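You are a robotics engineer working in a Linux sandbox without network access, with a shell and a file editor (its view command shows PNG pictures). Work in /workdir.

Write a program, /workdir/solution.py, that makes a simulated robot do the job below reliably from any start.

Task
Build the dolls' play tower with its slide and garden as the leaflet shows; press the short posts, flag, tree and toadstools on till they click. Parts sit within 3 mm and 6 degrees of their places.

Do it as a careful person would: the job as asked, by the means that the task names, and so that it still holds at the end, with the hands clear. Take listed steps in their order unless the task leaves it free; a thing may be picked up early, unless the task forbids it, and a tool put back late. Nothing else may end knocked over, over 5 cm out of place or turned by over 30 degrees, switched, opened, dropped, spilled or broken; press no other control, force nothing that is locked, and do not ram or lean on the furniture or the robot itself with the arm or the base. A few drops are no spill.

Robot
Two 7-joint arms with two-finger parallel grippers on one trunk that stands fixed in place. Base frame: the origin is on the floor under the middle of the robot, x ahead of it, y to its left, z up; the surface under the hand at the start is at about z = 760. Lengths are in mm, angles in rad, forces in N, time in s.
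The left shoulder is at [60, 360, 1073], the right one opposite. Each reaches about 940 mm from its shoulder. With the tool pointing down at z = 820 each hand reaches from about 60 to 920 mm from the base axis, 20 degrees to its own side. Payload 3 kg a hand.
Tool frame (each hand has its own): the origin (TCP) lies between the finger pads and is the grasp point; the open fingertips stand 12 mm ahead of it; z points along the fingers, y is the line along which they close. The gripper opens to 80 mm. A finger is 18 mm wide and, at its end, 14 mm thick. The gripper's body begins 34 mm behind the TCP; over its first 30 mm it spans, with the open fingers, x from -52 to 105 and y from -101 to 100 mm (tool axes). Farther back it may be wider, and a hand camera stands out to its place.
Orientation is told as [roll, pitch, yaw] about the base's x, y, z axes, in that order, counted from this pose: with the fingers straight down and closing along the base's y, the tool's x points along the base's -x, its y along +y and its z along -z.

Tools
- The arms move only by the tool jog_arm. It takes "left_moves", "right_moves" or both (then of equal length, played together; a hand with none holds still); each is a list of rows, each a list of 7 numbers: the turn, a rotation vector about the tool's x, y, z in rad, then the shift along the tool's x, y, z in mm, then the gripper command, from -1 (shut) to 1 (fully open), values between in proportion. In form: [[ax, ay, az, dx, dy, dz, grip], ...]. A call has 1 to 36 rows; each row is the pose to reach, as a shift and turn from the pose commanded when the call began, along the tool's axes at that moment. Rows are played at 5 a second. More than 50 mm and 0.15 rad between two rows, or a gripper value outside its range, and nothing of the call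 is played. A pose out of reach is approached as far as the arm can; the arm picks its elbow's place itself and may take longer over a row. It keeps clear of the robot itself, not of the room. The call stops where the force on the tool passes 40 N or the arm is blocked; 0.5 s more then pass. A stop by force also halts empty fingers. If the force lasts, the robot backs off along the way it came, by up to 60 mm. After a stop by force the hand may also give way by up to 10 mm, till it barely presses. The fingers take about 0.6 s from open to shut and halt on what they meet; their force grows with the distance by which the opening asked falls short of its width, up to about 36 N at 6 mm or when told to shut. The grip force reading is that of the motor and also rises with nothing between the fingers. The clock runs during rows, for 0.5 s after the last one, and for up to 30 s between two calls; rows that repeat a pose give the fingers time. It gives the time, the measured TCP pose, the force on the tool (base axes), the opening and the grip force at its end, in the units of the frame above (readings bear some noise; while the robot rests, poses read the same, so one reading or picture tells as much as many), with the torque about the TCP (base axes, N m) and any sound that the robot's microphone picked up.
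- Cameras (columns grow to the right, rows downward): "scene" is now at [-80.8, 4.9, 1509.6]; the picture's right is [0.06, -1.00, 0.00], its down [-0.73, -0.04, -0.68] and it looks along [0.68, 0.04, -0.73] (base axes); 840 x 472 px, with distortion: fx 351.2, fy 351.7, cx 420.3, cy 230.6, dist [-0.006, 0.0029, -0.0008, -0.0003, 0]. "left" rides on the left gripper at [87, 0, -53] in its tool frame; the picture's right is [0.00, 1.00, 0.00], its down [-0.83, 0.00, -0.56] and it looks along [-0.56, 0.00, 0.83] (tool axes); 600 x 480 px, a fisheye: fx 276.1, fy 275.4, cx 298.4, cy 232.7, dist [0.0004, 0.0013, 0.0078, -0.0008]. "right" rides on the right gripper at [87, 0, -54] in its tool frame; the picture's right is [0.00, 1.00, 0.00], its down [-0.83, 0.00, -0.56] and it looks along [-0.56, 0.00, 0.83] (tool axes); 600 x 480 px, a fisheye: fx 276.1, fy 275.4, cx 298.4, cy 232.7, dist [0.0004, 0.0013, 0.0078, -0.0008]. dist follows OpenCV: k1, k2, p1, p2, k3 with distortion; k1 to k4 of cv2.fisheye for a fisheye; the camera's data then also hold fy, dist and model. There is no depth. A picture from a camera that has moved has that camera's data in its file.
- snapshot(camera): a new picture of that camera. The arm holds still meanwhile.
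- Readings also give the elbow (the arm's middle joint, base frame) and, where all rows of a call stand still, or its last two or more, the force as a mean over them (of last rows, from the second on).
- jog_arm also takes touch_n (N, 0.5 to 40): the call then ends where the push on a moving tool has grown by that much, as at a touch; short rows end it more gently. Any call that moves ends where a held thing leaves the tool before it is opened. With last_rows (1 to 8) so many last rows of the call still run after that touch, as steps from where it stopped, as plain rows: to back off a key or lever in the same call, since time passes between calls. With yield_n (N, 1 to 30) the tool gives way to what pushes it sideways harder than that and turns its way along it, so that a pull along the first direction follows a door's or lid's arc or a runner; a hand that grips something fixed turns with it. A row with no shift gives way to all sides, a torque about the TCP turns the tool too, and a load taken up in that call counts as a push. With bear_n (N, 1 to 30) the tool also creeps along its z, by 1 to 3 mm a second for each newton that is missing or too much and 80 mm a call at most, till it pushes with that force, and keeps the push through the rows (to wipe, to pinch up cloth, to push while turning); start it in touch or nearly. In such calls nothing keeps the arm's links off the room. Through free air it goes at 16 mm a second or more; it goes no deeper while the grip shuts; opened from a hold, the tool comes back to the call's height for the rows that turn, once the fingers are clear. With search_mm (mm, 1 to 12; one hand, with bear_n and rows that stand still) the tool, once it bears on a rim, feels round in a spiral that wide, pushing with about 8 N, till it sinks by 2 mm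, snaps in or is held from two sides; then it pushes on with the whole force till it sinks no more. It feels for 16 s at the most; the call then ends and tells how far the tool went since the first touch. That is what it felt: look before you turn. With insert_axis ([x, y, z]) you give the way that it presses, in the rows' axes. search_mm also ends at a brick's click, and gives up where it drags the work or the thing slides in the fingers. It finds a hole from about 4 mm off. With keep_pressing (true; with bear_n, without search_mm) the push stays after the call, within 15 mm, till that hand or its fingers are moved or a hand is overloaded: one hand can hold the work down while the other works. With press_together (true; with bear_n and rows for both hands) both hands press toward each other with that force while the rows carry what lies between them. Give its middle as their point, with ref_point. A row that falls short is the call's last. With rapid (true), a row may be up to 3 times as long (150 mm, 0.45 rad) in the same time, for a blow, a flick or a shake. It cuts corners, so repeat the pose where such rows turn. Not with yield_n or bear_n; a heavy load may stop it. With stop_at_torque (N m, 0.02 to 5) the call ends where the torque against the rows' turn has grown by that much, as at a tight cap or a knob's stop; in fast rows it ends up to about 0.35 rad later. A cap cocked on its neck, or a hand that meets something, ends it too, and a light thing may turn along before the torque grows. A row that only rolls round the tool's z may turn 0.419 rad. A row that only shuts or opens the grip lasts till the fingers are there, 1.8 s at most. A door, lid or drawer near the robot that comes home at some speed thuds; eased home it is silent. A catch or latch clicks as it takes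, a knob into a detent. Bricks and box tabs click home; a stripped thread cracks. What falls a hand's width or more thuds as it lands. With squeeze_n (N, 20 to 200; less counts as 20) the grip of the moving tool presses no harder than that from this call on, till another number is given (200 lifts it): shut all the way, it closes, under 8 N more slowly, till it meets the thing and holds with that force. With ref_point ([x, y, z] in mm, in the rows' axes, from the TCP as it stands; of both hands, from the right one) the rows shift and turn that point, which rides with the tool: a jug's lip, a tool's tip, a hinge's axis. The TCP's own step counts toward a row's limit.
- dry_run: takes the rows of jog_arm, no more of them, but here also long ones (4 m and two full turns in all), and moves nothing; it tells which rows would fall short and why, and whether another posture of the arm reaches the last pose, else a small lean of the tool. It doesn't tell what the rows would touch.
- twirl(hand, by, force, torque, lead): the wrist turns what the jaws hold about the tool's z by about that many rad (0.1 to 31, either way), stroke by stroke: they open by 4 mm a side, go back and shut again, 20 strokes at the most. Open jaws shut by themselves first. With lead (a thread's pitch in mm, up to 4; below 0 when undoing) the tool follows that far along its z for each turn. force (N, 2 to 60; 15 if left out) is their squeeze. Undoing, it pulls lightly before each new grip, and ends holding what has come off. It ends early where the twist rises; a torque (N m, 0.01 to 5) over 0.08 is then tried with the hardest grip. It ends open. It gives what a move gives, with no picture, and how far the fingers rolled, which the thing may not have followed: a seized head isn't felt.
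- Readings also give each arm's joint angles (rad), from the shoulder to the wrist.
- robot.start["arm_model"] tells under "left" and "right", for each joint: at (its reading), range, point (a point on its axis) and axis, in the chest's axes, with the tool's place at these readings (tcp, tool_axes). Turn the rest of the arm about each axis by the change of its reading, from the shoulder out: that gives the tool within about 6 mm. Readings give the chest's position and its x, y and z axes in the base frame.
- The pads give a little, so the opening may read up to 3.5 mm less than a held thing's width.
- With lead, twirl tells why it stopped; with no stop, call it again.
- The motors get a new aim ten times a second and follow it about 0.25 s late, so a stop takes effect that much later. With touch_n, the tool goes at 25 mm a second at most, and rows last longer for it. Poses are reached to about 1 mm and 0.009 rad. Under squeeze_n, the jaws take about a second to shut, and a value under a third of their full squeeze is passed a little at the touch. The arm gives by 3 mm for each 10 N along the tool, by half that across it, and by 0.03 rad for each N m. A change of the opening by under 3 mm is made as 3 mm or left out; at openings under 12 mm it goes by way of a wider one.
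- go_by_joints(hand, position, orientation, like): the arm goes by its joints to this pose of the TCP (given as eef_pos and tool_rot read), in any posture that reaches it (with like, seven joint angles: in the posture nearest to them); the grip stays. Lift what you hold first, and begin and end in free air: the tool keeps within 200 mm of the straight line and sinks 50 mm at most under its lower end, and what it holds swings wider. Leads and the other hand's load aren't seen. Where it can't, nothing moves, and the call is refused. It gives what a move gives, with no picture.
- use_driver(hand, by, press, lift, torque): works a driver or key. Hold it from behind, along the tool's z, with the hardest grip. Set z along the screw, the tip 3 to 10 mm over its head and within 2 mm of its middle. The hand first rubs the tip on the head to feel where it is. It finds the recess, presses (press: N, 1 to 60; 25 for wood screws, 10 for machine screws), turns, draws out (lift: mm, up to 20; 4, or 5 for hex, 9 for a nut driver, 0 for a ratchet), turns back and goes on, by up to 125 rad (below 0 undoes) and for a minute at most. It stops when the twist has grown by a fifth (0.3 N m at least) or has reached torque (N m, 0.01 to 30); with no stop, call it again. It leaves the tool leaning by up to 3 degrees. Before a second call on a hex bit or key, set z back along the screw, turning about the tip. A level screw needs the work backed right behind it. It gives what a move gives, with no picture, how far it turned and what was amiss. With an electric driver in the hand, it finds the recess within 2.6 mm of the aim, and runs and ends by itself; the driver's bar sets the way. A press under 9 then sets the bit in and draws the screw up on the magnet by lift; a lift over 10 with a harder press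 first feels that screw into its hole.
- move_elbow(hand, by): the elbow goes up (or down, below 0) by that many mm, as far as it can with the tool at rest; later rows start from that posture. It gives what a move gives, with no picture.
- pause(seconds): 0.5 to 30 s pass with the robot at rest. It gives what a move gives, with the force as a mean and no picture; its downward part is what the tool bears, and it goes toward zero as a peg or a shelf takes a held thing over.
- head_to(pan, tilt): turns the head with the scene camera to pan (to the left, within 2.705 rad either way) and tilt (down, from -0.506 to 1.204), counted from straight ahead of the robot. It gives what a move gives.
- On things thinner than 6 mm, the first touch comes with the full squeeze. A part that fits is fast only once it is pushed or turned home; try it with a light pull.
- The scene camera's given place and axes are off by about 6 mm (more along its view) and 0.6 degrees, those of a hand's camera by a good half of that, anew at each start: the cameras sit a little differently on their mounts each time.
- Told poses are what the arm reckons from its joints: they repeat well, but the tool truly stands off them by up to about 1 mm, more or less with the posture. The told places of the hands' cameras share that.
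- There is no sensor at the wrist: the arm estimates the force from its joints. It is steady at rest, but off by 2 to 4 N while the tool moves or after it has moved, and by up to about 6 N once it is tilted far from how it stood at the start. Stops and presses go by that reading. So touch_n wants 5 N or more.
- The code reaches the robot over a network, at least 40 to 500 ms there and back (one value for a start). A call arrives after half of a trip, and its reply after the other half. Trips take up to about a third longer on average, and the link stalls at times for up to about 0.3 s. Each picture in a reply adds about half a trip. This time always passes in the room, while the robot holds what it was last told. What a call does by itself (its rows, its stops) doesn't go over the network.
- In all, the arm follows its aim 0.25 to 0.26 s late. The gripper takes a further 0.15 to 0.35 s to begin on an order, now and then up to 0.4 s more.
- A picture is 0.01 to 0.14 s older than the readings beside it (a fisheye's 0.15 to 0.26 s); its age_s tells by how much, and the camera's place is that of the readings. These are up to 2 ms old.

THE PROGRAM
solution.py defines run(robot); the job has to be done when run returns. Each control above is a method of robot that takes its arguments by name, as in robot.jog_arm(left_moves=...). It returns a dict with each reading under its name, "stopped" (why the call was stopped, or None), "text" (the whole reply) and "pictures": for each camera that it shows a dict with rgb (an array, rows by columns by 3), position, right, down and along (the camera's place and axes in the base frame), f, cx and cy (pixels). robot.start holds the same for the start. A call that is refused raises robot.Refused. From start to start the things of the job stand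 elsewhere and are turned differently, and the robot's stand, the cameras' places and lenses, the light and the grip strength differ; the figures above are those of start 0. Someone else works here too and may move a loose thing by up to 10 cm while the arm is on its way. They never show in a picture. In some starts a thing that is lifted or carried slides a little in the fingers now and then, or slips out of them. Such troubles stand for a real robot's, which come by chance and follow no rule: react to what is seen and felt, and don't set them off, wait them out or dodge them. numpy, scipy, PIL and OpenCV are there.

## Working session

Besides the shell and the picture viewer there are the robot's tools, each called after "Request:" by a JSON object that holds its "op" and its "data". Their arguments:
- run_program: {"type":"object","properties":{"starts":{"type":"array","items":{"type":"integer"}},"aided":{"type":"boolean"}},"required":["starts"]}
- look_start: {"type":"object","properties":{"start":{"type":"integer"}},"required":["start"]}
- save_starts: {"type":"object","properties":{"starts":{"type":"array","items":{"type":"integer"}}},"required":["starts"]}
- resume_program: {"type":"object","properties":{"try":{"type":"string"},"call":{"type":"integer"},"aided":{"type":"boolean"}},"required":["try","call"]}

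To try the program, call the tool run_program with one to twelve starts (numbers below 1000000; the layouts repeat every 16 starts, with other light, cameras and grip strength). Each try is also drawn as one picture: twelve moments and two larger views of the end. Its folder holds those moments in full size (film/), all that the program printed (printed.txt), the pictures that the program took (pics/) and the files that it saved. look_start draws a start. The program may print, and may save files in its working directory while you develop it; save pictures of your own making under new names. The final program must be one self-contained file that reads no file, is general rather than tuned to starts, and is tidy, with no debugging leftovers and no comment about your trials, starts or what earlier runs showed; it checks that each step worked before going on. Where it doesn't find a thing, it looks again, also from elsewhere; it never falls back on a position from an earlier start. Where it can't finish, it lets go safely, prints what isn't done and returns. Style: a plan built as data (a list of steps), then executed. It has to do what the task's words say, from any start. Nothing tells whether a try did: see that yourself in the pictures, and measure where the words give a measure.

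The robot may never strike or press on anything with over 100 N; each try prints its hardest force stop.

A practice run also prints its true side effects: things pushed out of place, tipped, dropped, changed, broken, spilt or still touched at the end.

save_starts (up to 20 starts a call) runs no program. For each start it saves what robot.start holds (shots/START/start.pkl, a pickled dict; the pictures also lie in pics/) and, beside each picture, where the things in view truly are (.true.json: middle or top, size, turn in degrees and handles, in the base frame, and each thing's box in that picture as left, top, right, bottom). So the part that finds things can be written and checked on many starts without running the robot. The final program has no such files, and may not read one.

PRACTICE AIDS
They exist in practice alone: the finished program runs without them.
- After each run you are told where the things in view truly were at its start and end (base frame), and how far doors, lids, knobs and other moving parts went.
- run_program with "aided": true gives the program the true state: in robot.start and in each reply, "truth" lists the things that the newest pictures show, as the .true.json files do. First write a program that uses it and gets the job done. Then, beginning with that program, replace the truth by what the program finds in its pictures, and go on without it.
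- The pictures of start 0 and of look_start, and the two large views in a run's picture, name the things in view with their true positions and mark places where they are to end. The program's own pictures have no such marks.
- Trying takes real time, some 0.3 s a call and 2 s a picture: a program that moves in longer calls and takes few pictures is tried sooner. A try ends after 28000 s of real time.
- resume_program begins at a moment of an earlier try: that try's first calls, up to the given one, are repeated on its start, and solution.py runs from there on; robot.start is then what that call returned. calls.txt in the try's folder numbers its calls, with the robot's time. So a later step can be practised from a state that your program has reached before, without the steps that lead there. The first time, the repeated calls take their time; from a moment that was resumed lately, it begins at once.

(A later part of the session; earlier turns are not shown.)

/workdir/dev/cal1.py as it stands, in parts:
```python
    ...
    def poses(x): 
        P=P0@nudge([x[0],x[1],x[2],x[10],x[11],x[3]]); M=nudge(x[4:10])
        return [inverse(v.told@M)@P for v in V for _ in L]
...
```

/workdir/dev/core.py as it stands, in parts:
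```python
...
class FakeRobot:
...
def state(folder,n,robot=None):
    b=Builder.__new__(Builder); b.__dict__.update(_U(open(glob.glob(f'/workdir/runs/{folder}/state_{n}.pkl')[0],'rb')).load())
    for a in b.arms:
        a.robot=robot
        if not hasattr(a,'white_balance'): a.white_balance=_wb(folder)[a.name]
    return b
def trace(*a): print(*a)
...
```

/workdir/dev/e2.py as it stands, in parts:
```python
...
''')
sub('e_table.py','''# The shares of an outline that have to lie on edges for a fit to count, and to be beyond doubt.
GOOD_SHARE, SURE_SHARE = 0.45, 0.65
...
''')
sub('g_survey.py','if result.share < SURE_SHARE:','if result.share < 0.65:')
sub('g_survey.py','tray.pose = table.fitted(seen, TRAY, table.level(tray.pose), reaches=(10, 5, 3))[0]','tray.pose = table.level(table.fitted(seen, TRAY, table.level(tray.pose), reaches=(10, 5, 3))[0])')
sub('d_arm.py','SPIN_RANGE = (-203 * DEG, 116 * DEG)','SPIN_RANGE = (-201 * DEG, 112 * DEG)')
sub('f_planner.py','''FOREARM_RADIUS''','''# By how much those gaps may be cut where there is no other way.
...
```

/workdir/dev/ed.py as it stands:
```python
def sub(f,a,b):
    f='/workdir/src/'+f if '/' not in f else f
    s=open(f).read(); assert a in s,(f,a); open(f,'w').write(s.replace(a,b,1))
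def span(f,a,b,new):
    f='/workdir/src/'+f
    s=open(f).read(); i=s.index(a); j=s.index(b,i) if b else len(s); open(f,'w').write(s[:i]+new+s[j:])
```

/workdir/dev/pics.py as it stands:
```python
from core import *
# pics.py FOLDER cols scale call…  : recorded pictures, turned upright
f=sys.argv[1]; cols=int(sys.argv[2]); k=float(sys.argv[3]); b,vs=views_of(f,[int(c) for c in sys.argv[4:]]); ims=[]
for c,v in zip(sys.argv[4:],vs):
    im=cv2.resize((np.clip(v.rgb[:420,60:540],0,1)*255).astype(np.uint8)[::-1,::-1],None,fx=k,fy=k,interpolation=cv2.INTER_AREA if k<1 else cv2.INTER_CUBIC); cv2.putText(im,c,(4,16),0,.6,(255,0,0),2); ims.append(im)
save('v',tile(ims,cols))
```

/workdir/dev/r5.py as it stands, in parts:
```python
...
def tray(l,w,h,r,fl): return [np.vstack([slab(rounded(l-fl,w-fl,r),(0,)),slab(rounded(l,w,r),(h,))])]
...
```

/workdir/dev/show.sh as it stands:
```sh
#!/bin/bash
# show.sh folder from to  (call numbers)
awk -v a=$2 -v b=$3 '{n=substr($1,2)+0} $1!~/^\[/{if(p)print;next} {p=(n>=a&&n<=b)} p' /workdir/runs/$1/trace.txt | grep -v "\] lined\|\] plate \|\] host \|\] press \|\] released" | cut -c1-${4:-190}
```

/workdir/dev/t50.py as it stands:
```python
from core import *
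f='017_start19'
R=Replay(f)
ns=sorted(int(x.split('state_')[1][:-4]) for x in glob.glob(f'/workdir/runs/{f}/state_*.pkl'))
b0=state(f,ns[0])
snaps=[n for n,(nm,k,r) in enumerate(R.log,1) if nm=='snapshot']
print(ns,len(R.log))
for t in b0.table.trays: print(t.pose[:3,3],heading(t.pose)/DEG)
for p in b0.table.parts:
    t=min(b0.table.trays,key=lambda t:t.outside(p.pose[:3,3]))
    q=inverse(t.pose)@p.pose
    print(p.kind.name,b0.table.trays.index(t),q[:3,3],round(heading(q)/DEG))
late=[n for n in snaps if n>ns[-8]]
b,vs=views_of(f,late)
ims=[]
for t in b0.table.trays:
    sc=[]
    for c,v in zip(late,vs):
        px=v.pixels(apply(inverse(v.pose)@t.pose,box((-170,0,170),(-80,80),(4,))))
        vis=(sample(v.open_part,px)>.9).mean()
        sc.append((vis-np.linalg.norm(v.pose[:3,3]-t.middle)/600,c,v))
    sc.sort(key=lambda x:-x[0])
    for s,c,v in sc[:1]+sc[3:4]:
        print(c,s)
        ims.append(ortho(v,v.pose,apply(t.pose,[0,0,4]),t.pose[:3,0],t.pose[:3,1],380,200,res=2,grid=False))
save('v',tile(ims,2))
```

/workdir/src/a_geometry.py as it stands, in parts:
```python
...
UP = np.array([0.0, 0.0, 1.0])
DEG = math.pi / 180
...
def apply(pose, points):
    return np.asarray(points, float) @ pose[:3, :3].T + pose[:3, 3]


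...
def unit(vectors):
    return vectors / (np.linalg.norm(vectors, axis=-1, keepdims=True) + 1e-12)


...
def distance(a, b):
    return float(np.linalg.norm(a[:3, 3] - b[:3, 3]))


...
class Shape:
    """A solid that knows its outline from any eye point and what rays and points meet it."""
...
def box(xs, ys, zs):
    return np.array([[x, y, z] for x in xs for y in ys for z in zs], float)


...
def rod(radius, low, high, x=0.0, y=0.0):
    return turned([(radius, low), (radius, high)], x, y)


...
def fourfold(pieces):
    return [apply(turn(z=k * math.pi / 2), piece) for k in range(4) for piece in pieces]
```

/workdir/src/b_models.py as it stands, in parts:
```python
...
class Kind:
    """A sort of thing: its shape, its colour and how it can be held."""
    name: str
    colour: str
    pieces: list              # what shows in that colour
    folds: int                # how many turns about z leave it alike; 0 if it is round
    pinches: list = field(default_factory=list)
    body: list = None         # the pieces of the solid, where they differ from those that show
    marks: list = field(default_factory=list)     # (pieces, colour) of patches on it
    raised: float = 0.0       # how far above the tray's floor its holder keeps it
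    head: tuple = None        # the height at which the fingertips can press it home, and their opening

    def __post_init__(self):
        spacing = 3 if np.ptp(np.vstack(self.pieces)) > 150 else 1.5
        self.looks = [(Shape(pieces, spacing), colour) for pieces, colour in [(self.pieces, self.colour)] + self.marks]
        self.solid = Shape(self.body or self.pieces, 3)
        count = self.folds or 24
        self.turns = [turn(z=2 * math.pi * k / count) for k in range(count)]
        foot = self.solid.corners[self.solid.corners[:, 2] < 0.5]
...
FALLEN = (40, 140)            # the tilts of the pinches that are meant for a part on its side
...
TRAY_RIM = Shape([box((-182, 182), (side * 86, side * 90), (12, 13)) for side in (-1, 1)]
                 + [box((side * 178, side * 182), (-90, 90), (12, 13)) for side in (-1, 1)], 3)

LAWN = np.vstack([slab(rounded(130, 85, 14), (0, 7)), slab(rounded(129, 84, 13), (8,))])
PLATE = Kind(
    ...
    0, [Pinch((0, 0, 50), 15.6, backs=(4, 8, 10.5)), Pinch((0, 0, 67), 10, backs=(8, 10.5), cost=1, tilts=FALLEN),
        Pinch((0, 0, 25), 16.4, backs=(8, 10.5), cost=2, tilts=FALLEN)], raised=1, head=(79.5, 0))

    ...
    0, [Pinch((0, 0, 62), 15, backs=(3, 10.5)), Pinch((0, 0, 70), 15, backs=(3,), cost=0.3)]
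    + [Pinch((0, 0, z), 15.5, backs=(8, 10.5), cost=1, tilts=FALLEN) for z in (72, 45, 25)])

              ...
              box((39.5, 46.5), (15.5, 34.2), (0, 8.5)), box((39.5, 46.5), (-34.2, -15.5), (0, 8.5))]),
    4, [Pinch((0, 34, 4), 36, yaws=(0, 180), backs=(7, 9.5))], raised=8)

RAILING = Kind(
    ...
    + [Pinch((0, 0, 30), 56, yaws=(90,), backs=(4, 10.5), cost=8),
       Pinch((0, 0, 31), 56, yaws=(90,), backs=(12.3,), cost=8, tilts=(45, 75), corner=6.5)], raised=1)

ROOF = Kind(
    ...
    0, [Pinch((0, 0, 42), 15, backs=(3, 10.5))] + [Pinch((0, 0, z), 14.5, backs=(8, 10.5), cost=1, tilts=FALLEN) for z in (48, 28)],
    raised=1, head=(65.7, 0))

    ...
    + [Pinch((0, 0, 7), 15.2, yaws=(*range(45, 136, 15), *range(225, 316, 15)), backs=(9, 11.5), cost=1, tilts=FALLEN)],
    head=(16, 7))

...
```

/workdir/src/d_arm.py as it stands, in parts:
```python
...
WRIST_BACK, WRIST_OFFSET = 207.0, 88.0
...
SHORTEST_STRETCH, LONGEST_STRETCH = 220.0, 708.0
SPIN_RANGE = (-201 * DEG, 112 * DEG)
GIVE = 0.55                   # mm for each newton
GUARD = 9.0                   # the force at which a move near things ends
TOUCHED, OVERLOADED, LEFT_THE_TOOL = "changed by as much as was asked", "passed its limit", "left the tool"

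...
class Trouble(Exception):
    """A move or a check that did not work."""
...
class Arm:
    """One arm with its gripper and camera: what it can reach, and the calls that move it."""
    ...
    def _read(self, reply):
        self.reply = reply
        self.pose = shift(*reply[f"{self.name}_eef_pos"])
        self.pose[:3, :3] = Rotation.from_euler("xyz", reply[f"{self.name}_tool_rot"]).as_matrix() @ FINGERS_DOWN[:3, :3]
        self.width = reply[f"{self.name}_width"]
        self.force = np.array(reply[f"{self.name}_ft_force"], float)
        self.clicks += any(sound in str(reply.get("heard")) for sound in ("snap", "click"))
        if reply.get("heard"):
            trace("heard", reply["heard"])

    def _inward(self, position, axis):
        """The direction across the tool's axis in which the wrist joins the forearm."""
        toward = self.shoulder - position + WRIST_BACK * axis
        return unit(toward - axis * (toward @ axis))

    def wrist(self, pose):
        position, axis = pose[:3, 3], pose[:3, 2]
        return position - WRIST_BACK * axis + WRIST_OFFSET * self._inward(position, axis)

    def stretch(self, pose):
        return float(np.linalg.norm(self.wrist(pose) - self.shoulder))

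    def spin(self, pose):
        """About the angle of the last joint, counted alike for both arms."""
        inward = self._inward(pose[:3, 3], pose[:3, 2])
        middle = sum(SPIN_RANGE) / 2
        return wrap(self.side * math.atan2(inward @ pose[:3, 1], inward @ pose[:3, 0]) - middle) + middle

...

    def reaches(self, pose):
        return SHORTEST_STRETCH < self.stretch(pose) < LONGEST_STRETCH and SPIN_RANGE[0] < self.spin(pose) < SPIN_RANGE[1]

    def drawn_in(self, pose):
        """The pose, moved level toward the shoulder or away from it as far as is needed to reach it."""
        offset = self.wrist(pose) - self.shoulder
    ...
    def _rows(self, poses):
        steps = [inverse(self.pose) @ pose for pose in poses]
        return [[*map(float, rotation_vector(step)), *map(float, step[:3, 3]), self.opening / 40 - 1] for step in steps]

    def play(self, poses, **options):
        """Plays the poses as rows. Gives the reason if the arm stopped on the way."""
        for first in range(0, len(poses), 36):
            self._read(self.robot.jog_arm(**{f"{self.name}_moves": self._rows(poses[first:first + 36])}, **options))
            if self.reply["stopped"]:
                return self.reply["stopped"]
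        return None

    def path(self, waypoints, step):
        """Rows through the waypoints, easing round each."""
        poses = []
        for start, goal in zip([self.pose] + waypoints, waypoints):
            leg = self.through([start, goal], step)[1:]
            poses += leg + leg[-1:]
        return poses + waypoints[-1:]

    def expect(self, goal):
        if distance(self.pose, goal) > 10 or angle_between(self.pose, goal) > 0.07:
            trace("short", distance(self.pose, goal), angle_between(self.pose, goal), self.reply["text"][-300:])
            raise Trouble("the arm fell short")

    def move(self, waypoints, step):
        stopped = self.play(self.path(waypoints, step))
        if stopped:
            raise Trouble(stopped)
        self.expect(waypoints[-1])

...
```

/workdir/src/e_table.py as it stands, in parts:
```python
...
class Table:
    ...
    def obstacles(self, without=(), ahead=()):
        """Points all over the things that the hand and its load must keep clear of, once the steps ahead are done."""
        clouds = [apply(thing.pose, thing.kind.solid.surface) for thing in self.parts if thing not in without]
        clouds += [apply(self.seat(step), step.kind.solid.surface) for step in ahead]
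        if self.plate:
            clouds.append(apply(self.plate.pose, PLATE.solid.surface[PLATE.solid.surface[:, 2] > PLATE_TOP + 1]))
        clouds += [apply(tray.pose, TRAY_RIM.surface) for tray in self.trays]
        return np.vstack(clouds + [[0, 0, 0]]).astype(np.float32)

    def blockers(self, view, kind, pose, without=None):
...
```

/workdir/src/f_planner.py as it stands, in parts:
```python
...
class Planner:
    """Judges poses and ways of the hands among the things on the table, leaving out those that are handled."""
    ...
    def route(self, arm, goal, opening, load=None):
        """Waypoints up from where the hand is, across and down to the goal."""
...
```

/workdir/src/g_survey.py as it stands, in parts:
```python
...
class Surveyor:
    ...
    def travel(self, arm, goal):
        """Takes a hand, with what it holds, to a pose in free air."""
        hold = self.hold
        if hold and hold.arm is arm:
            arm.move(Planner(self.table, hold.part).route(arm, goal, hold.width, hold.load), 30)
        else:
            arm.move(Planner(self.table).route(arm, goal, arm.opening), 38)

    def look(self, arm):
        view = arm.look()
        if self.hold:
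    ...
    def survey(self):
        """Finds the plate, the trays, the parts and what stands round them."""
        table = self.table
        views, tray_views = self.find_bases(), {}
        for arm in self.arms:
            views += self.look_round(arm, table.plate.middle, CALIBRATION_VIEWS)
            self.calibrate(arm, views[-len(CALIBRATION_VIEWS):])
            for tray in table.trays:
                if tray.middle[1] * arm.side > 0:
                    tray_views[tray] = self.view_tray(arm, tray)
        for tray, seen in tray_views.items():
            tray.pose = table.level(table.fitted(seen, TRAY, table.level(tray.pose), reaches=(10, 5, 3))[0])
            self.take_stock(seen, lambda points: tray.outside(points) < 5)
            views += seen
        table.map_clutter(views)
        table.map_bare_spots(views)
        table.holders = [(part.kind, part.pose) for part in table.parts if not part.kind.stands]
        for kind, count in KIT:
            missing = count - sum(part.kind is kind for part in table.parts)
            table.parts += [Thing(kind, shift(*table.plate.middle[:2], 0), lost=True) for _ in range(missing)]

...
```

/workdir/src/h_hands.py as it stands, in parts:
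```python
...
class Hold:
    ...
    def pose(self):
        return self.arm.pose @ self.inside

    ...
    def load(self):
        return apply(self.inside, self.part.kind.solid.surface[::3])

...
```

```bash
cd /workdir/dev && sed -i 's/sample(v.open_part,px)>/sample(v.open_part,px[None])>/' t50.py && python t50.py | tail -4; cat ../src/c_vision.py
```

```text
527 0.5063557601576404
432 0.4049577849296863
357 0.6265510992102485
406 0.3653528889085031
# ---------------------------------------------------------------------------
# Pictures and fitting outlines to them
# ---------------------------------------------------------------------------

# Each colour's ranges of hue (degrees) and saturation.
COLOURS = {
    "red": [(-10, 13, 0.45, 2), (-5, 8, 0.3, 2)], "brown": [(13, 30, 0.3, 0.74), (13, 48, 0.46, 0.72)],
    "yellow": [(32, 60, 0.6, 2)], "sand": [(18, 62, 0.14, 2)], "lawn": [(71, 115, 0.3, 2)], "leaf": [(99, 150, 0.23, 2)],
    "teal": [(160, 204, 0.28, 2)], "blue": [(200, 236, 0.3, 2)], "purple": [(244, 294, 0.2, 2)],
    "magenta": [(298, 344, 0.26, 2)], "pink": [(-32, 14, 0.16, 0.56)],
}


def ramp(values, middle, width):
    return np.clip((values - middle) / width + 0.5, 0, 1)


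def told_pose(picture):
    """The camera's pose as the robot tells it."""
    left, _, right = np.linalg.svd(np.array([picture["right"], picture["down"], picture["along"]], float).T)
    pose = shift(*picture["position"])
    pose[:3, :3] = left @ right
    return pose


def white_balance(picture):
    """The gains that make the white palm at the picture's foot look white."""
    palm = np.median(np.asarray(picture["rgb"])[-40:-10, 200:-200, :3].reshape(-1, 3), axis=0) + 1
    return (palm.mean() / palm).astype(np.float32)


class View:
    """A hand camera's picture with its lens, its pose, and how likely each pixel has a colour."""

    def __init__(self, picture, arm):
        self.arm, self.told = arm, told_pose(picture)
        self.focal = np.array([picture["f"], picture.get("fy", picture["f"])], float)
        self.centre = np.array([picture["cx"], picture["cy"]], float)
        self.dist = np.array(picture.get("dist", np.zeros(4)), float)
        rgb = np.asarray(picture["rgb"], np.float32)[..., :3] / 255
        self.size = np.array(rgb.shape[1::-1])
        self.rgb = rgb * arm.white_balance
        self.hsv = cv2.cvtColor(cv2.GaussianBlur(self.rgb, (0, 0), 0.7), cv2.COLOR_RGB2HSV)
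        self.maps = {}

    @property
    def pose(self):
        return self.told @ self.arm.mount

    def _bend(self, angle):
        square = angle * angle
        k = self.dist
        return 1 + square * (k[0] + square * (k[1] + square * (k[2] + square * k[3])))

    def pixels(self, points):
        """Where points in the camera's frame show."""
        off = np.hypot(points[..., :1], points[..., 1:2]) + 1e-9
        angle = np.arctan2(off, points[..., 2:])
        return points[..., :2] / off * angle * self._bend(np.minimum(angle, 1.3)) * self.focal + self.centre

    def rays(self, pixels):
        """The directions in the camera's frame that show at these pixels."""
        flat = (pixels - self.centre) / self.focal
        bent = np.linalg.norm(flat, axis=-1, keepdims=True) + 1e-9
        angle = bent
        for _ in range(5):
            angle = bent / self._bend(angle)
        return np.concatenate([flat / bent * np.sin(angle), np.cos(angle)], -1)

    def shows(self, pixels, margin=4):
        inside = ((pixels > margin) & (pixels < self.size - 1 - margin)).all(-1)
        return inside & (np.linalg.norm((pixels - self.centre) / self.focal, axis=-1) < 1.05)

    @cached_property
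    def coarse_rays(self):
        """The directions in the base frame that show at every fourth pixel."""
        return self.rays(np.mgrid[:self.size[1]:4, :self.size[0]:4][::-1].transpose(1, 2, 0) + 1.5) @ self.pose[:3, :3].T

    def depths(self, shape, pose):
        """How far away a shape at a pose is along the coarse rays; infinite where they miss it."""
        eye, rays = apply(inverse(pose), self.pose[:3, 3]), self.coarse_rays @ pose[:3, :3]
        near = np.linalg.norm(np.cross(rays, shape.middle - eye), axis=-1) < shape.radius
        depths = np.full(near.shape, np.inf, np.float32)
        depths[near] = shape.entry(eye, rays[near])
        return depths

    def enlarged(self, coarse):
        return cv2.resize(coarse.astype(np.float32), tuple(map(int, self.size)))

    @cached_property
    def open_part(self):
        """1 where the picture shows the room, 0 outside the lens's circle and on the hand."""
        return self.enlarged(np.isinf(self.depths(self.hand, self.tool)) & self.shows(self.pixels(self.coarse_rays @ self.pose[:3, :3])))

    def likely(self, colour):
        if colour not in self.maps:
            hue, saturation, value = cv2.split(self.hsv)
            if colour in COLOURS:
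                chance = ramp(value, 0.08, 0.06) * np.maximum.reduce([
                    ramp(-np.abs(wrap(hue - (first + last) / 2, 360)), (first - last) / 2, 6)
                    * ramp(saturation, least, 0.1) * ramp(-saturation, -most, 0.1) for first, last, least, most in COLOURS[colour]])
                if colour == "leaf":
                    apples = cv2.dilate(self.likely("red"), np.ones((3, 3))) * cv2.dilate(chance, np.ones((9, 9)))
                    chance = np.minimum(chance + apples, 1)
            elif colour == "white":
                chance = ramp(-saturation, -0.19, 0.1) * ramp(value, 0.28, 0.1)
            elif colour == "bright":
                palest = np.clip(0.75 * cv2.blur(saturation, (41, 41)), 0.19, 0.28)
                white = ramp(palest - saturation, 0, 0.08) * ramp(value, 0.22, 0.1)
                nearby = cv2.blur(value * white, (9, 9)) / (cv2.blur(white, (9, 9)) + 1e-3)
                chance = white * ramp(value / (nearby + 1e-3), 0.89, 0.12)
            else:
                chance = ramp(-value / (cv2.blur(value, (41, 41)) + 1e-3), -0.55, 0.3)
            self.maps[colour] = chance.astype(np.float32)
        return self.maps[colour]

    def single_out_white(self):
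        """From now on, white counts only on narrow things that are lighter than what lies round them."""
        grey = cv2.GaussianBlur(self.rgb.min(2), (0, 0), 0.7)
        lighter = cv2.morphologyEx(grey, cv2.MORPH_TOPHAT, np.ones((27, 27))) / (grey + 1e-3)
        self.maps["bright"] = self.likely("bright") * ramp(lighter, 0.12, 0.08)


def sample(image, pixels):
    """The image's values at a two-dimensional array of pixels."""
    return cv2.remap(image, pixels.astype(np.float32), None, cv2.INTER_LINEAR)


@dataclass
class Edges:
    """Outline points of a model and the picture's edges that were found beside them."""
    points: np.ndarray
    normals: np.ndarray
    weights: np.ndarray
    focal: float
    sought: float = 0.0       # the length of the outline in view
    filled: float = 0.0       # of that, with the colour on its inside
    blind: float = 0.0        # of that, with the colour on both sides

    def misses(self, pose):
        """By how many pixels the points miss their edges, with the model at this pose in the camera's frame."""
        return (unit(apply(pose, self.points)) * self.normals).sum(1) * self.focal


def find_edges(view, shape, colour, pose, reach, blockers=()):
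    """Seeks the rim of a colour within reach (pixels) of the outline of a shape at a pose in the camera's frame."""
    points, tangents, outward = shape.outline(inverse(pose)[:3, 3])
    seen = apply(pose, points)
    tangents, outward = tangents @ pose[:3, :3].T, outward @ pose[:3, :3].T
    depth, rays = np.linalg.norm(seen, axis=1), unit(seen)
    pixels = view.pixels(seen)
    keep = view.shows(pixels)
    for other, other_pose in blockers:
        back = inverse(other_pose)
        for side in (-0.008, 0.008):
            keep[keep] = other.entry(back[:3, 3], (rays + side * outward)[keep] @ back[:3, :3].T) > depth[keep] - 1
    if not keep.any():
        return Edges(np.zeros((0, 3)), np.zeros((0, 3)), np.zeros(0), view.focal[0])
    points, tangents, outward, depth, rays, pixels = (a[keep] for a in (points, tangents, outward, depth, rays, pixels))
    lengths = np.minimum(np.linalg.norm(np.cross(rays, tangents), axis=1) / depth * view.focal[0], 3)
    across = unit(view.pixels(rays + 0.002 * outward) - pixels)

    pad = 9
    offsets = np.arange(-int(2 * reach) - pad, int(2 * reach) + pad + 1) / 2
    lines = pixels[:, None] + across[:, None] * offsets[:, None]
    likely = sample(view.likely(colour), lines)
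    summed = np.cumsum(likely, axis=1)
    spots = np.arange(pad, len(offsets) - pad)
    drop = (summed[:, spots - 1] - summed[:, spots - 5] - summed[:, spots + 4] + summed[:, spots]) / 4
    best = np.argmax(drop * (1 - 0.4 * (offsets[spots] / reach) ** 2), axis=1)
    row = np.arange(len(points))
    found = drop[row, best] > 0.35
    spot = spots[best]

    colours = sample(view.rgb, lines)[row[:, None], spot[:, None] + np.arange(-7, 8)]
    contrast = unit(colours[:, 2:5].mean(1) - colours[:, 10:13].mean(1))
    profile = (colours * contrast[:, None]).sum(2)
    slope = profile[:, :-4] + profile[:, 1:-3] - profile[:, 3:-1] - profile[:, 4:]
    peak = np.argmax(slope[:, 1:-1], axis=1) + 1
    before, at, after = (slope[row, peak + k] for k in (-1, 0, 1))
    found &= (at >= before) & (at >= after) & (at > 0.02)
    fine = 0.5 * (before - after) / np.minimum(before - 2 * at + after, -1e-6)
    offset = offsets[spot] + (peak - 5 + np.clip(fine, -1, 1)) / 2

    normals = unit(np.cross(view.rays(pixels + across * offset[:, None]), tangents))
    normals *= np.sign((normals * outward).sum(1))[:, None]
    filled = likely[:, (offsets > -3.2) & (offsets < -0.7)].max(1) > 0.5
    blind = ~found & (likely[:, np.abs(offsets) < 2.7].min(1) > 0.5)
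    return Edges(points[found], normals[found], lengths[found], view.focal[0], lengths.sum(), lengths @ filled, lengths @ blind)


@dataclass
class Fit:
    values: np.ndarray
    matched: float            # the length of the outline that lies on an edge
    sought: float             # the length of the outline in view
    share: float              # the matched part of the outline, leaving out where no edge could show
    filled: float             # the part of the outline with the colour on its inside
    against: Callable         # gives, for other values, the matched length that they would clearly miss

    @property
    def good(self):
        return self.share > 0.45 and self.filled > 0.6

    @property
    def sure(self):
        return self.share > 0.65 and self.filled > 0.78

    @property
    def score(self):
        return self.matched * self.share * self.filled


def fit(sights, poses_at, sigmas, reaches=(8, 4, 2), start=None, swell=0.25):
    """Finds the values that lay outlines best on the pictures' edges.

    sights lists (view, shape, colour, blockers); poses_at(values) gives each sight's pose in its camera's
    frame; sigmas tell how far from 0 each value is expected, and swell by how many pixels the whole outline
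    may look larger or smaller than it is.
    """
    sigmas = np.append(sigmas, swell)
    values = np.zeros(len(sigmas)) if start is None else np.append(start, 0.0)
    for reach in reaches:
        edges = [find_edges(view, shape, colour, pose, reach, blockers)
                 for (view, shape, colour, blockers), pose in zip(sights, poses_at(values[:-1]))]
        lengths = np.concatenate([e.weights for e in edges])

        def misses(at):
            return np.concatenate([e.misses(pose) for e, pose in zip(edges, poses_at(at[:-1]))]) + at[-1]

        now = misses(values)
        slopes = np.column_stack([(misses(values + 1e-5 * step) - now) / 1e-5 for step in np.eye(len(values))])
        change = np.zeros(len(values))
        for scale in np.geomspace(reach / 1.5, max(reach / 5, 0.4), 6):
            weights = 0.3 * lengths / (1 + ((now + slopes @ change) / scale) ** 2) ** 2
            stiffness = slopes.T @ (slopes * weights[:, None]) + np.diag(sigmas ** -2)
            change = -np.linalg.solve(stiffness, slopes.T @ (weights * now) + values / sigmas ** 2)
        values = values + change
    on_edge = lengths * (np.abs(misses(values)) < 1.2)
    sought, filled, blind = np.sum([(e.sought, e.filled, e.blind) for e in edges], axis=0)
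    return Fit(values[:-1], on_edge.sum(), sought, on_edge.sum() / max(sought - blind, 0.6 * sought, 1), filled / max(sought, 1),
               lambda other: on_edge @ (np.abs(misses(np.append(other, values[-1]))) > 3))


def level_grid(step):
    """Points at z = 0 all over the part of the table that the arms may reach."""
    return np.stack(np.meshgrid(np.arange(250, 1050, step), np.arange(-700, 700, step), 0.0, indexing="ij"), -1)[:, :, 0]


def flat_guesses(views, kind, floor):
    """Lists (score, pose) where a large flat rectangle of the kind's colour may lie."""
    step, half = 5.0, kind.looks[0][0].high
    cells = level_grid(step) + UP * (floor + half[2])
    votes, voters = 0, 0.2
    for view in views:
        pixels = view.pixels(apply(inverse(view.pose), cells))
        shown = sample(view.open_part, pixels)
        votes, voters = votes + sample(view.likely(kind.colour), pixels) * shown, voters + shown
    span = np.arange(-46, 47) * step
    window = np.stack(np.meshgrid(span, span, 0.0, indexing="ij"), -1)[:, :, 0]
    yaws = np.arange(0, math.pi, 3 * DEG)
    scores = []
    for yaw in yaws:
        outside = (np.abs(apply(turn(z=-yaw), window)[..., :2]) - half[:2]).max(-1)
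        within, band = outside < 0, (outside > 3) & (outside < 18)
        scores.append(cv2.filter2D(votes / voters, -1, within / within.sum() - band / band.sum(), borderType=cv2.BORDER_CONSTANT))
    best, best_yaw = np.max(scores, axis=0), yaws[np.argmax(scores, axis=0)]
    peaks = np.argwhere((best == cv2.dilate(best, np.ones((25, 25), np.uint8))) & (best > 0.15))
    return [(float(best[i, j]), shift(*cells[i, j, :2], floor) @ turn(z=best_yaw[i, j] + flip))
            for i, j in peaks for flip in (0, math.pi)[:2 // kind.folds]]


def likely_cells(views, kind, cells, step):
    """Marks the cells of a level grid where the views show a patch of the kind's colour that is not too large."""
    radius = kind.solid.radius / step
    near, large = (np.ones((2 * int(size * radius) + 1,) * 2, np.uint8) for size in (0.45, 1.1))
    votes, voters = 0, 0
    for view in views:
        pixels = view.pixels(apply(inverse(view.pose), cells))
        shown = sample(view.open_part, pixels)
        patch = (sample(view.likely(kind.colour), pixels) * shown > 0.5).astype(np.uint8)
        votes = votes + cv2.dilate(cv2.morphologyEx(patch, cv2.MORPH_TOPHAT, large), near) * shown
        voters = voters + shown
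    return votes > np.maximum(0.6 * voters, 0.5)


def outline_scores(views, kind, pose, offsets, width):
    """How well the kind's outline parts its colour from the rest, at a pose shifted by each of the offsets."""
    shape = kind.looks[0][0]
    total, weight = 0, 0.3
    for view in views:
        in_camera = inverse(view.pose) @ pose
        shifts = offsets @ view.pose[:3, :3]
        middles = apply(in_camera, shape.middle) + shifts
        shown = sample(view.open_part, view.pixels(middles)[None])[0]
        points, _, outward = shape.outline(inverse(in_camera)[:3, 3], 30)
        if not shown.any() or not len(points):
            continue
        aside = outward * max(width, 1.5 * np.linalg.norm(middles[0]) / view.focal[0])
        pixels = view.pixels((apply(in_camera, np.vstack([points - aside, points + aside])) + shifts[:, None]).astype(np.float32))
        inner, outer = np.hsplit(sample(view.likely(kind.colour), pixels), 2)
        open_part = sample(view.open_part, pixels[:, len(points):])
        total = total + ((inner - outer) * open_part).mean(1) * shown
        weight = weight + open_part.mean(1) * shown
    return total / weight + np.zeros(len(offsets))


def guesses(views, kind, rest, floor, allowed):
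    """Lists (score, pose) where the kind may lie in a resting pose; floor and allowed are functions of points."""
    middle = apply(rest, kind.looks[0][0].middle)
    step = float(np.clip(kind.solid.radius / 16, 2.5, 8))
    cells = level_grid(step)
    cells[..., 2] = floor(cells) + middle[2]
    cells = cells[likely_cells(views, kind, cells, step) & allowed(cells)]
    folds = kind.folds if lean(rest) < 0.1 else 1
    yaws = np.arange(0, 2 * math.pi / folds, min(1.8 * step / kind.solid.radius, 0.3)) if folds else [0.0]
    tiles = np.unique(cells[:, :2] // (14 * step), axis=0, return_inverse=True)[1].ravel()
    found = []
    for tile in np.unique(tiles):
        spots = cells[tiles == tile]
        for yaw in yaws:
            pose = shift(*spots.mean(0)) @ turn(z=yaw) @ shift(*-middle) @ rest
            offsets = spots - spots.mean(0)
            scores = outline_scores(views, kind, pose, offsets, step)
            found.append((float(scores.max()), shift(*offsets[scores.argmax()]) @ pose))
    return found


def guesses_at(views, kind, spot):
    """Lists (score, pose) for the kind in every attitude, with its middle near a spot."""
    shape = kind.looks[0][0]
    step = max(shape.radius / 8, 2.5)
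    offsets = np.array(list(product(range(-2, 3), repeat=3))) * step
    found = []
    for attitude in kind.attitudes:
        pose = shift(*spot) @ attitude @ shift(*-shape.surface.mean(0))
        scores = outline_scores(views, kind, pose, offsets, step)
        found.append((float(scores.max()), shift(*offsets[scores.argmax()]) @ pose))
    return found
```

View /workdir/pics/v.png

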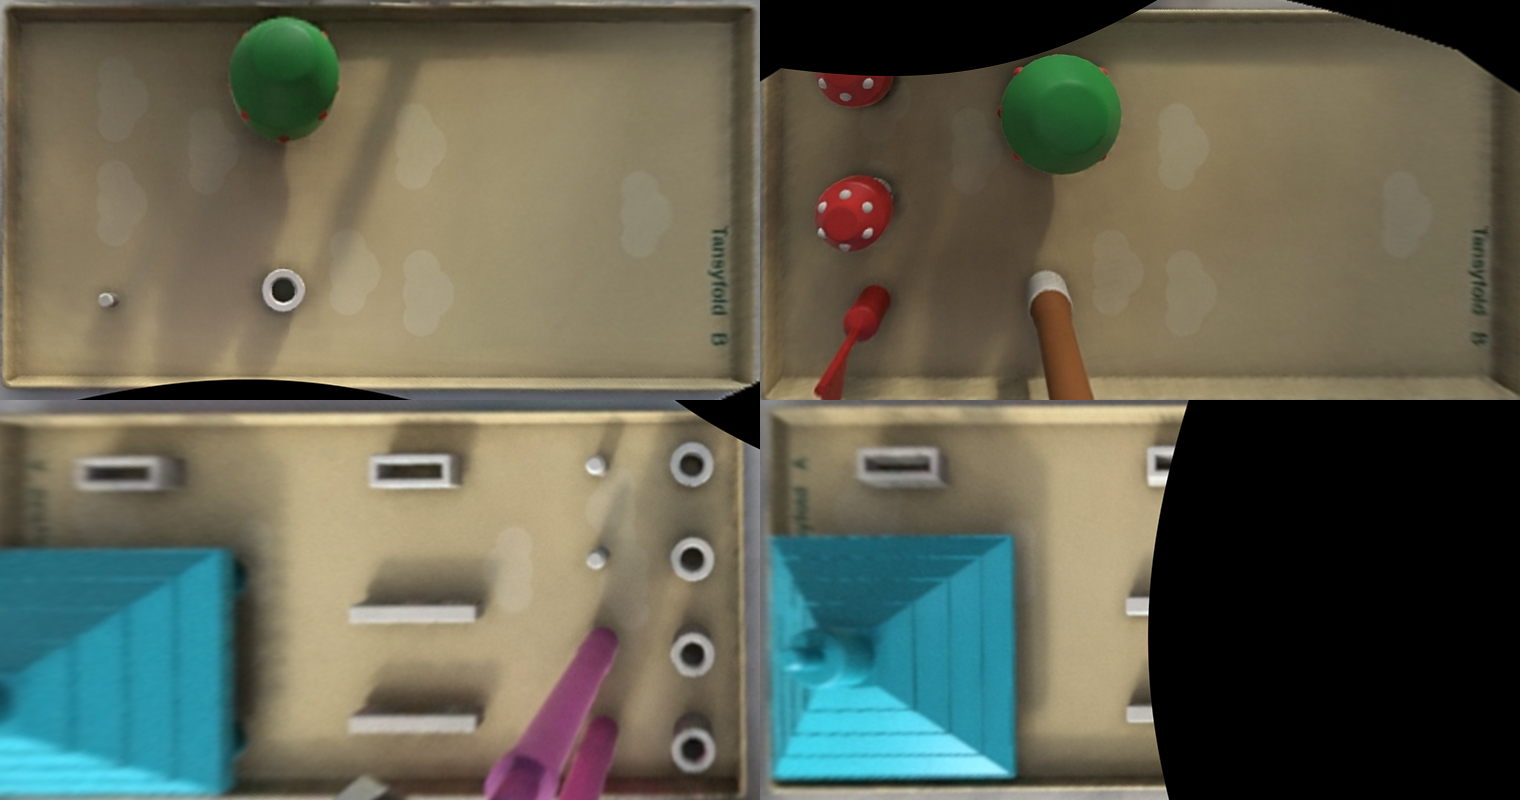

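```bash
cd /workdir/dev && cat > t51.py <<'E'
from core import *
rows=[]
for f in sorted(glob.glob('/workdir/runs/01[5678]_start*')):
    start,log=pickle.load(open(f+'/rec.pkl','rb'))
    for a in ('left','right'):
        arm=Arm(FakeRobot(start),a); best=None
        for n,(nm,k,r) in enumerate(log,1):
            if isinstance(r,tuple) or a+'_moves' not in k: continue
            arm._read({**r,'heard':None}); P=arm.pose
            w=P[:3,3]-WRIST_BACK*P[:3,2]; t=unit(arm.shoulder-w)
            ang=math.degrees(math.acos(t@-P[:3,2])); inw=arm._inward(P[:3,3],P[:3,2])
            q=np.array(r[a+'_joint angles'])
            row=(ang,math.degrees(math.acos(-P[2,2])),inw[2],q[4],q[5],q[6]*arm.side,arm.spin(P),r[a+'_elbow'][2],arm.stretch(P))
            rows.append(row)
            if best is None or ang<best[0][0]: best=(row,n)
        if best and best[0][0]<45: print(os.path.basename(f),a,best[1],np.array(best[0]))
rows=np.array(rows); print(np.percentile(rows,[0,1,5,50,95,99,100],axis=0))
E
python t51.py; grep -h "moved\|elsewhere" ../runs/01[567]_*/trace.txt | cut -c1-90 | head -60
```

```text
[50] moved ladder [-31.85 -28.99  -1.15] 0.01 0.77 5
[142] moved railing [68.36 65.67 -0.  ] 0.43 0.99 12
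[165] moved railing [-66.85 -69.12   0.06] 0.43 0.67 12
[198] moved railing [ 42.83 -20.16   0.07] 0.35 0.97 10
[94] moved tall post [-1.67 73.05  0.13] 0.0 0.7 10
[250] moved railing [-1.12 66.96  0.1 ] 0.01 0.92 8
[579] moved toadstool [ 18.68 -62.47  -0.73] 0.0 0.73 7
[319] moved slide [-7.74 -0.77 -1.97] 0.0 0.85 4
[231] moved ladder [89.7   3.14  0.59] 0.24 0.91 5
[256] moved railing [ 26.19 -90.01  -4.01] 1.53 0.69 7
[96] elsewhere railing [ -12.68 -111.32   -3.99] 0.31 0.42 0.71
[117] elsewhere railing [-0.16  4.04  0.09] 0.5 0.75 0.66
[227] elsewhere railing [33.84 29.99 -0.03] 0.34 0.47 0.91Traceback (most recent call last):
  File "/workdir/dev/t51.py", line 13, in <module>
    row=(ang,math.degrees(math.acos(-P[2,2])),inw[2],q[4],q[5],q[6]*arm.side,arm.spin(P),r[a+'_elbow'][2],arm.stretch(P))
                          ~~~~~~~~~^^^^^^^^^
ValueError: math domain error
```

```bash
cd /workdir/dev && sed -i 's/math.acos(-P\[2,2\])/math.acos(min(-P[2,2],1))/' t51.py && python t51.py
```

```text
018_start30 right 530 [  35.4    64.37   -0.3    -0.07   -0.57    0.6    -0.69 1152.9   432.32]
018_start31 right 68 [  29.61   48.53   -0.73   -2.34   -0.06    0.69   -2.9  1162.    599.87]
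[[  29.61    0.     -0.73   -2.54   -0.57   -3.64   -3.26 1025.9   172.64]
 [  56.98    0.     -0.41   -1.58    0.13   -2.91   -3.03 1105.1   321.26]
 [  65.82    0.11   -0.35   -1.11    0.32   -2.23   -2.96 1137.    356.68]
 [  89.18    5.11   -0.     -0.21    0.9     0.1    -0.01 1257.9   566.57]
 [ 120.98   25.33    0.16    1.33    1.49    2.36    1.36 1372.9   675.39]
 [ 123.34   68.34    0.35    1.66    1.77    3.38    1.63 1391.    705.82]
 [ 128.63   74.48    0.71    2.02    1.98    3.66    1.87 1399.2   709.79]]
```

```bash
cd /workdir && cp -r src old/src_018 && cd dev && cat > e1.py <<'E'
from ed import *
A='d_arm.py'
sub(A,'''    def reaches(self, pose):
        return SHORTEST_STRETCH < self.stretch(pose) < LONGEST_STRETCH and SPIN_RANGE[0] < self.spin(pose) < SPIN_RANGE[1]
''','''    def reaches(self, pose):
        bend = pose[:3, 2] @ unit(apply(pose, -UP * WRIST_BACK) - self.shoulder)
        return (SHORTEST_STRETCH < self.stretch(pose) < LONGEST_STRETCH and SPIN_RANGE[0] < self.spin(pose) < SPIN_RANGE[1]
                and bend < math.cos(LEAST_BEND))
''')
sub(A,'''SPIN_RANGE = (-201 * DEG, 112 * DEG)
''','''SPIN_RANGE = (-201 * DEG, 112 * DEG)
LEAST_BEND = 45 * DEG         # between the fingers and the line from the shoulder to the wrist
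GREATEST_SWIVEL = 32 * DEG    # of the elbow from its highest place
''')
sub(A,'''        self.force = np.array(reply[f"{self.name}_ft_force"], float)
''','''        self.force = np.array(reply[f"{self.name}_ft_force"], float)
        self.elbow = np.array(reply[f"{self.name}_elbow"], float)
''')
span(A,'    def play(self','    def path(self','''    def _order(self, control, **arguments):
        try:
            self._read(control(**arguments))
        except self.robot.Refused as refusal:
            raise Trouble(f"refused: {refusal}") from refusal

    def play(self, poses, **options):
        """Plays the poses as rows. Gives the reason if the arm stopped on the way."""
        for first in range(0, len(poses), 36):
            if first:
                self.expect(poses[first - 1])
            self._order(self.robot.jog_arm, **{f"{self.name}_moves": self._rows(poses[first:first + 36])}, **options)
            if self.reply["stopped"]:
                return self.reply["stopped"]
        return None

    def raise_elbow(self):
        """Brings an elbow that has sunk to one side up again, where the reach and the room are reckoned for it."""
        along = unit(self.wrist(self.pose) - self.shoulder)
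        out, up = (unit(way - along * (way @ along)) for way in (self.elbow - self.shoulder, UP))
        if out @ up < math.cos(GREATEST_SWIVEL):
            e0, p0 = self.elbow, self.pose; q0 = self.reply[f"{self.name}_joint angles"]
            self._order(self.robot.move_elbow, hand=self.name, by=300)
            trace("elbow", self.name, round(math.acos(out @ up) / DEG), e0.round(), self.elbow.round(), round(distance(p0, self.pose), 1), np.array(q0), np.array(self.reply[f"{self.name}_joint angles"]))

''')
G='g_survey.py'
sub(G,'''        hold = self.hold
        if hold and hold.arm is arm:
            arm.move(Planner(self.table, hold.part).route(arm, goal, hold.width, hold.load), 30)
        else:
            arm.move(Planner(self.table).route(arm, goal, arm.opening), 38)
''','''        hold = self.hold
        arm.raise_elbow()
        if hold and hold.arm is arm:
            arm.move(Planner(self.table, hold.part).route(arm, goal, hold.width, hold.load), 30)
        else:
            arm.move(Planner(self.table).route(arm, goal, arm.opening), 38)
        arm.raise_elbow()
''')
sub(G,'for part in table.parts if not part.kind.stands]','for part in table.parts if part.kind.holder]')
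B='b_models.py'
sub(B,'''    raised: float = 0.0       # how far above the tray's floor its holder keeps it
''','''    holder: Shape = None      # what keeps it upright on its tray
    raised: float = 0.0       # how far above the tray's floor that is
''')
sub(B,'''LAWN = np.vstack(''','''SOCKET, PIN = Shape([rod(10.2, -1, 11)], 3), Shape([rod(4, 0, 10)], 3)

LAWN = np.vstack(''')
sub(B,'tilts=FALLEN)], raised=1, head=(79.5, 0))','tilts=FALLEN)], holder=SOCKET, raised=1, head=(79.5, 0))')
sub(B,'for z in (72, 45, 25)])','for z in (72, 45, 25)], holder=PIN)')
sub(B,'backs=(7, 9.5))], raised=8)','backs=(7, 9.5))],\n    holder=Shape(fourfold([box((-30, 30), (23, 29), (-8, 0))]), 3), raised=8)')
sub(B,'corner=6.5)], raised=1)','corner=6.5)],\n    holder=Shape([box((-19, 19), (-7, 7), (-1, 8))], 3), raised=1)')
sub(B,'    raised=1, head=(65.7, 0))','    holder=SOCKET, raised=1, head=(65.7, 0))')
sub(B,'    head=(16, 7))','    holder=PIN, head=(16, 7))')
T='e_table.py'
sub(T,'''        clouds += [apply(tray.pose, TRAY_RIM.surface) for tray in self.trays]
''','''        clouds += [apply(tray.pose, TRAY_RIM.surface) for tray in self.trays]
        clouds += [apply(pose, kind.holder.surface) for kind, pose in self.holders]
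''')
E
cat ed.py; python e1.py; cd ..; dev/show.sh 018_start31 480 640 170 | head -50
```

```text
def sub(f,a,b):
    f='/workdir/src/'+f if '/' not in f else f
    s=open(f).read(); assert a in s,(f,a); open(f,'w').write(s.replace(a,b,1))
def span(f,a,b,new):
    f='/workdir/src/'+f
    s=open(f).read(); i=s.index(a); j=s.index(b,i) if b else len(s); open(f,'w').write(s[:i]+new+s[j:])
[481] sunk [ 0.44  0.01 -0.94] [ 1.1  0.9 -1.5]
[487] placed tall post 4 [ 0.24 -0.28  0.45] [-0.12 -0.03  0.25] 0.86 0.98 462 plate [620.27 -62.14 760.  ]
[487] state roof
[487] == roof roof left 8 8 (0, 0, 45) 0.5
[492] part [ 0.34 -0.14 -0.25  0.    0.   -0.  ] 0.93 1.0 1097
[496] DROP roof [826.15 216.15 833.75]
[498] TROUBLE the held thing left the tool (emulated)
[509] still there roof
[509] == roof roof left 8 8 (0, 0, 45) 0.5
[513] part [-0.22  0.6   0.34 -0.    0.   -0.  ] 0.97 1.0 1167
[518] hold [-0.7  0.1 -0.7] [ 0.4 -0.   0.1] 0.94 0.99 636 
[518] off [-1.06  1.22 55.54] 0.8
[520] hold [-0.7  0.1 -0.6] [ 0.4 -0.   0.1] 0.91 0.99 621 
[520] off [-0.81 -0.13 21.95] 0.8
[522] hold [-0.7  0.1 -0.6] [ 0.4 -0.   0. ] 0.93 0.99 635 
[522] off [-0.05  0.55 11.75] 0.5
[526] sunk [-0.04  0.27 -0.16] [-0.2 -0.1  2.5]
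[532] placed roof [ 0.87 -0.55  0.05] [-0.16 -0.3  -0.5 ] 0.89 1.0 1083 plate [621.09 -63.06 760.  ]
[532] state trunk
[532] == trunk trunk right 8 8 (0, 0, 42) 0.3
[537] part [-0.03 -0.18 -0.04  0.    0.    0.  ] 0.96 0.97 379
[542] hold [-0.8  0.  -0.1] [-0.3  0.3 -0. ] 0.85 0.88 256 
[542] off [ 0.68  0.12 61.17] 0.6
[544] hold [-0.7  0.   0. ] [-0.3  0.4 -0. ] 0.86 0.93 261 
[544] off [-0.33  0.41 25.94] 0.1
[546] hold [-1.  0. -0.] [-0.3  0.4 -0. ] 0.83 0.93 251 
[546] off [ 0.12 -0.7  14.93] 0.3
[550] sunk [ 0.15  0.28 11.2 ] [1.1 1.  1.2]
[552] sunk [-0.15 -0.52 10.1 ] [ 1.2  0.8 -0.3]
[553] heard snap
[553] search 2 [-0.35 -2.11  1.2 ] stopped in row 2 (right hand): it sank and bears again, or is held from two sides; the commanded pose is now the measured one
[554] sunk [-0.39 -2.03  1.2 ] [0.  0.7 0.3]
[559] placed trunk [ 0.05 -0.48  1.23] [-0.03  0.09 -0.12] 0.83 0.89 305 plate [620.6 -62.8 760. ]
[559] state flag
[559] == flag flag right 16 16 (0, 0, 9) 2.7
[563] part [-0.16 -0.08  0.16 -0.    0.   -0.  ] 0.96 0.95 259
[567] DROP flag [ 610.6  -250.35 1022.46]
[568] heard thud
[569] TROUBLE the held thing left the tool (emulated)
[589] locate flag [ 671. -221.  777.] | 350 [ 661. -238.  772.] 82 0.77 0.95 | 343 [ 661. -238.  772.] 82 0.76 0.95 | 341 [ 661. -238.  772.] 82 0.76 0.95
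[589] == flag None right 0 None None 1.1
[593] part [0.69 0.48 0.2  0.   0.   0.  ] 0.85 0.94 323
[595] TROUBLE the fingers shut on nothing
[598] unsure flag 0.0 0.0 219 5
[606] locate flag [ 669. -242.  774.] | 249 [ 655. -258.  773.] 93 0.81 0.96 | 246 [ 655. -257.  775.] 97 0.88 0.97 | 243 [ 655. -257.  775.] 97 0.87 0.97
[615] locate flag [ 586. -261.  781.] | 12 [ 586. -258.  800.] 172 0.33 0.54 | 9 [ 592. -258.  789.] 161 0.38 0.51 | 4 [ 593. -258.  789.] 66 0.13 0.47
[624] locate flag [654. -59. 880.] | 1 [647. -60. 897.] 102 0.26 0.39 | 1 [650. -48. 891.] 94 0.43 0.24 | 0 [648. -53. 894.] 102 0.25 0.38
```

```bash
cd /workdir/dev && python pics.py 018_start31 3 0.8 591 593 598 600 602 606; python - <<'E'
from core import *
b=state('018_start31',559)
for p in b.table.parts:
    if not p.step: print(p.kind.name,p.pose[:3,3],p.middle)
E
```

```text
crown [ 676.91 -266.3   763.9 ] [ 676.91 -266.3   787.1 ]
toadstool [ 591.62 -310.85  763.97] [ 591.61 -310.86  777.92]
toadstool [ 593.55 -249.91  764.26] [ 593.55 -249.91  778.21]
flag [ 592.74 -362.64  764.27] [ 593.01 -369.87  784.36]
```

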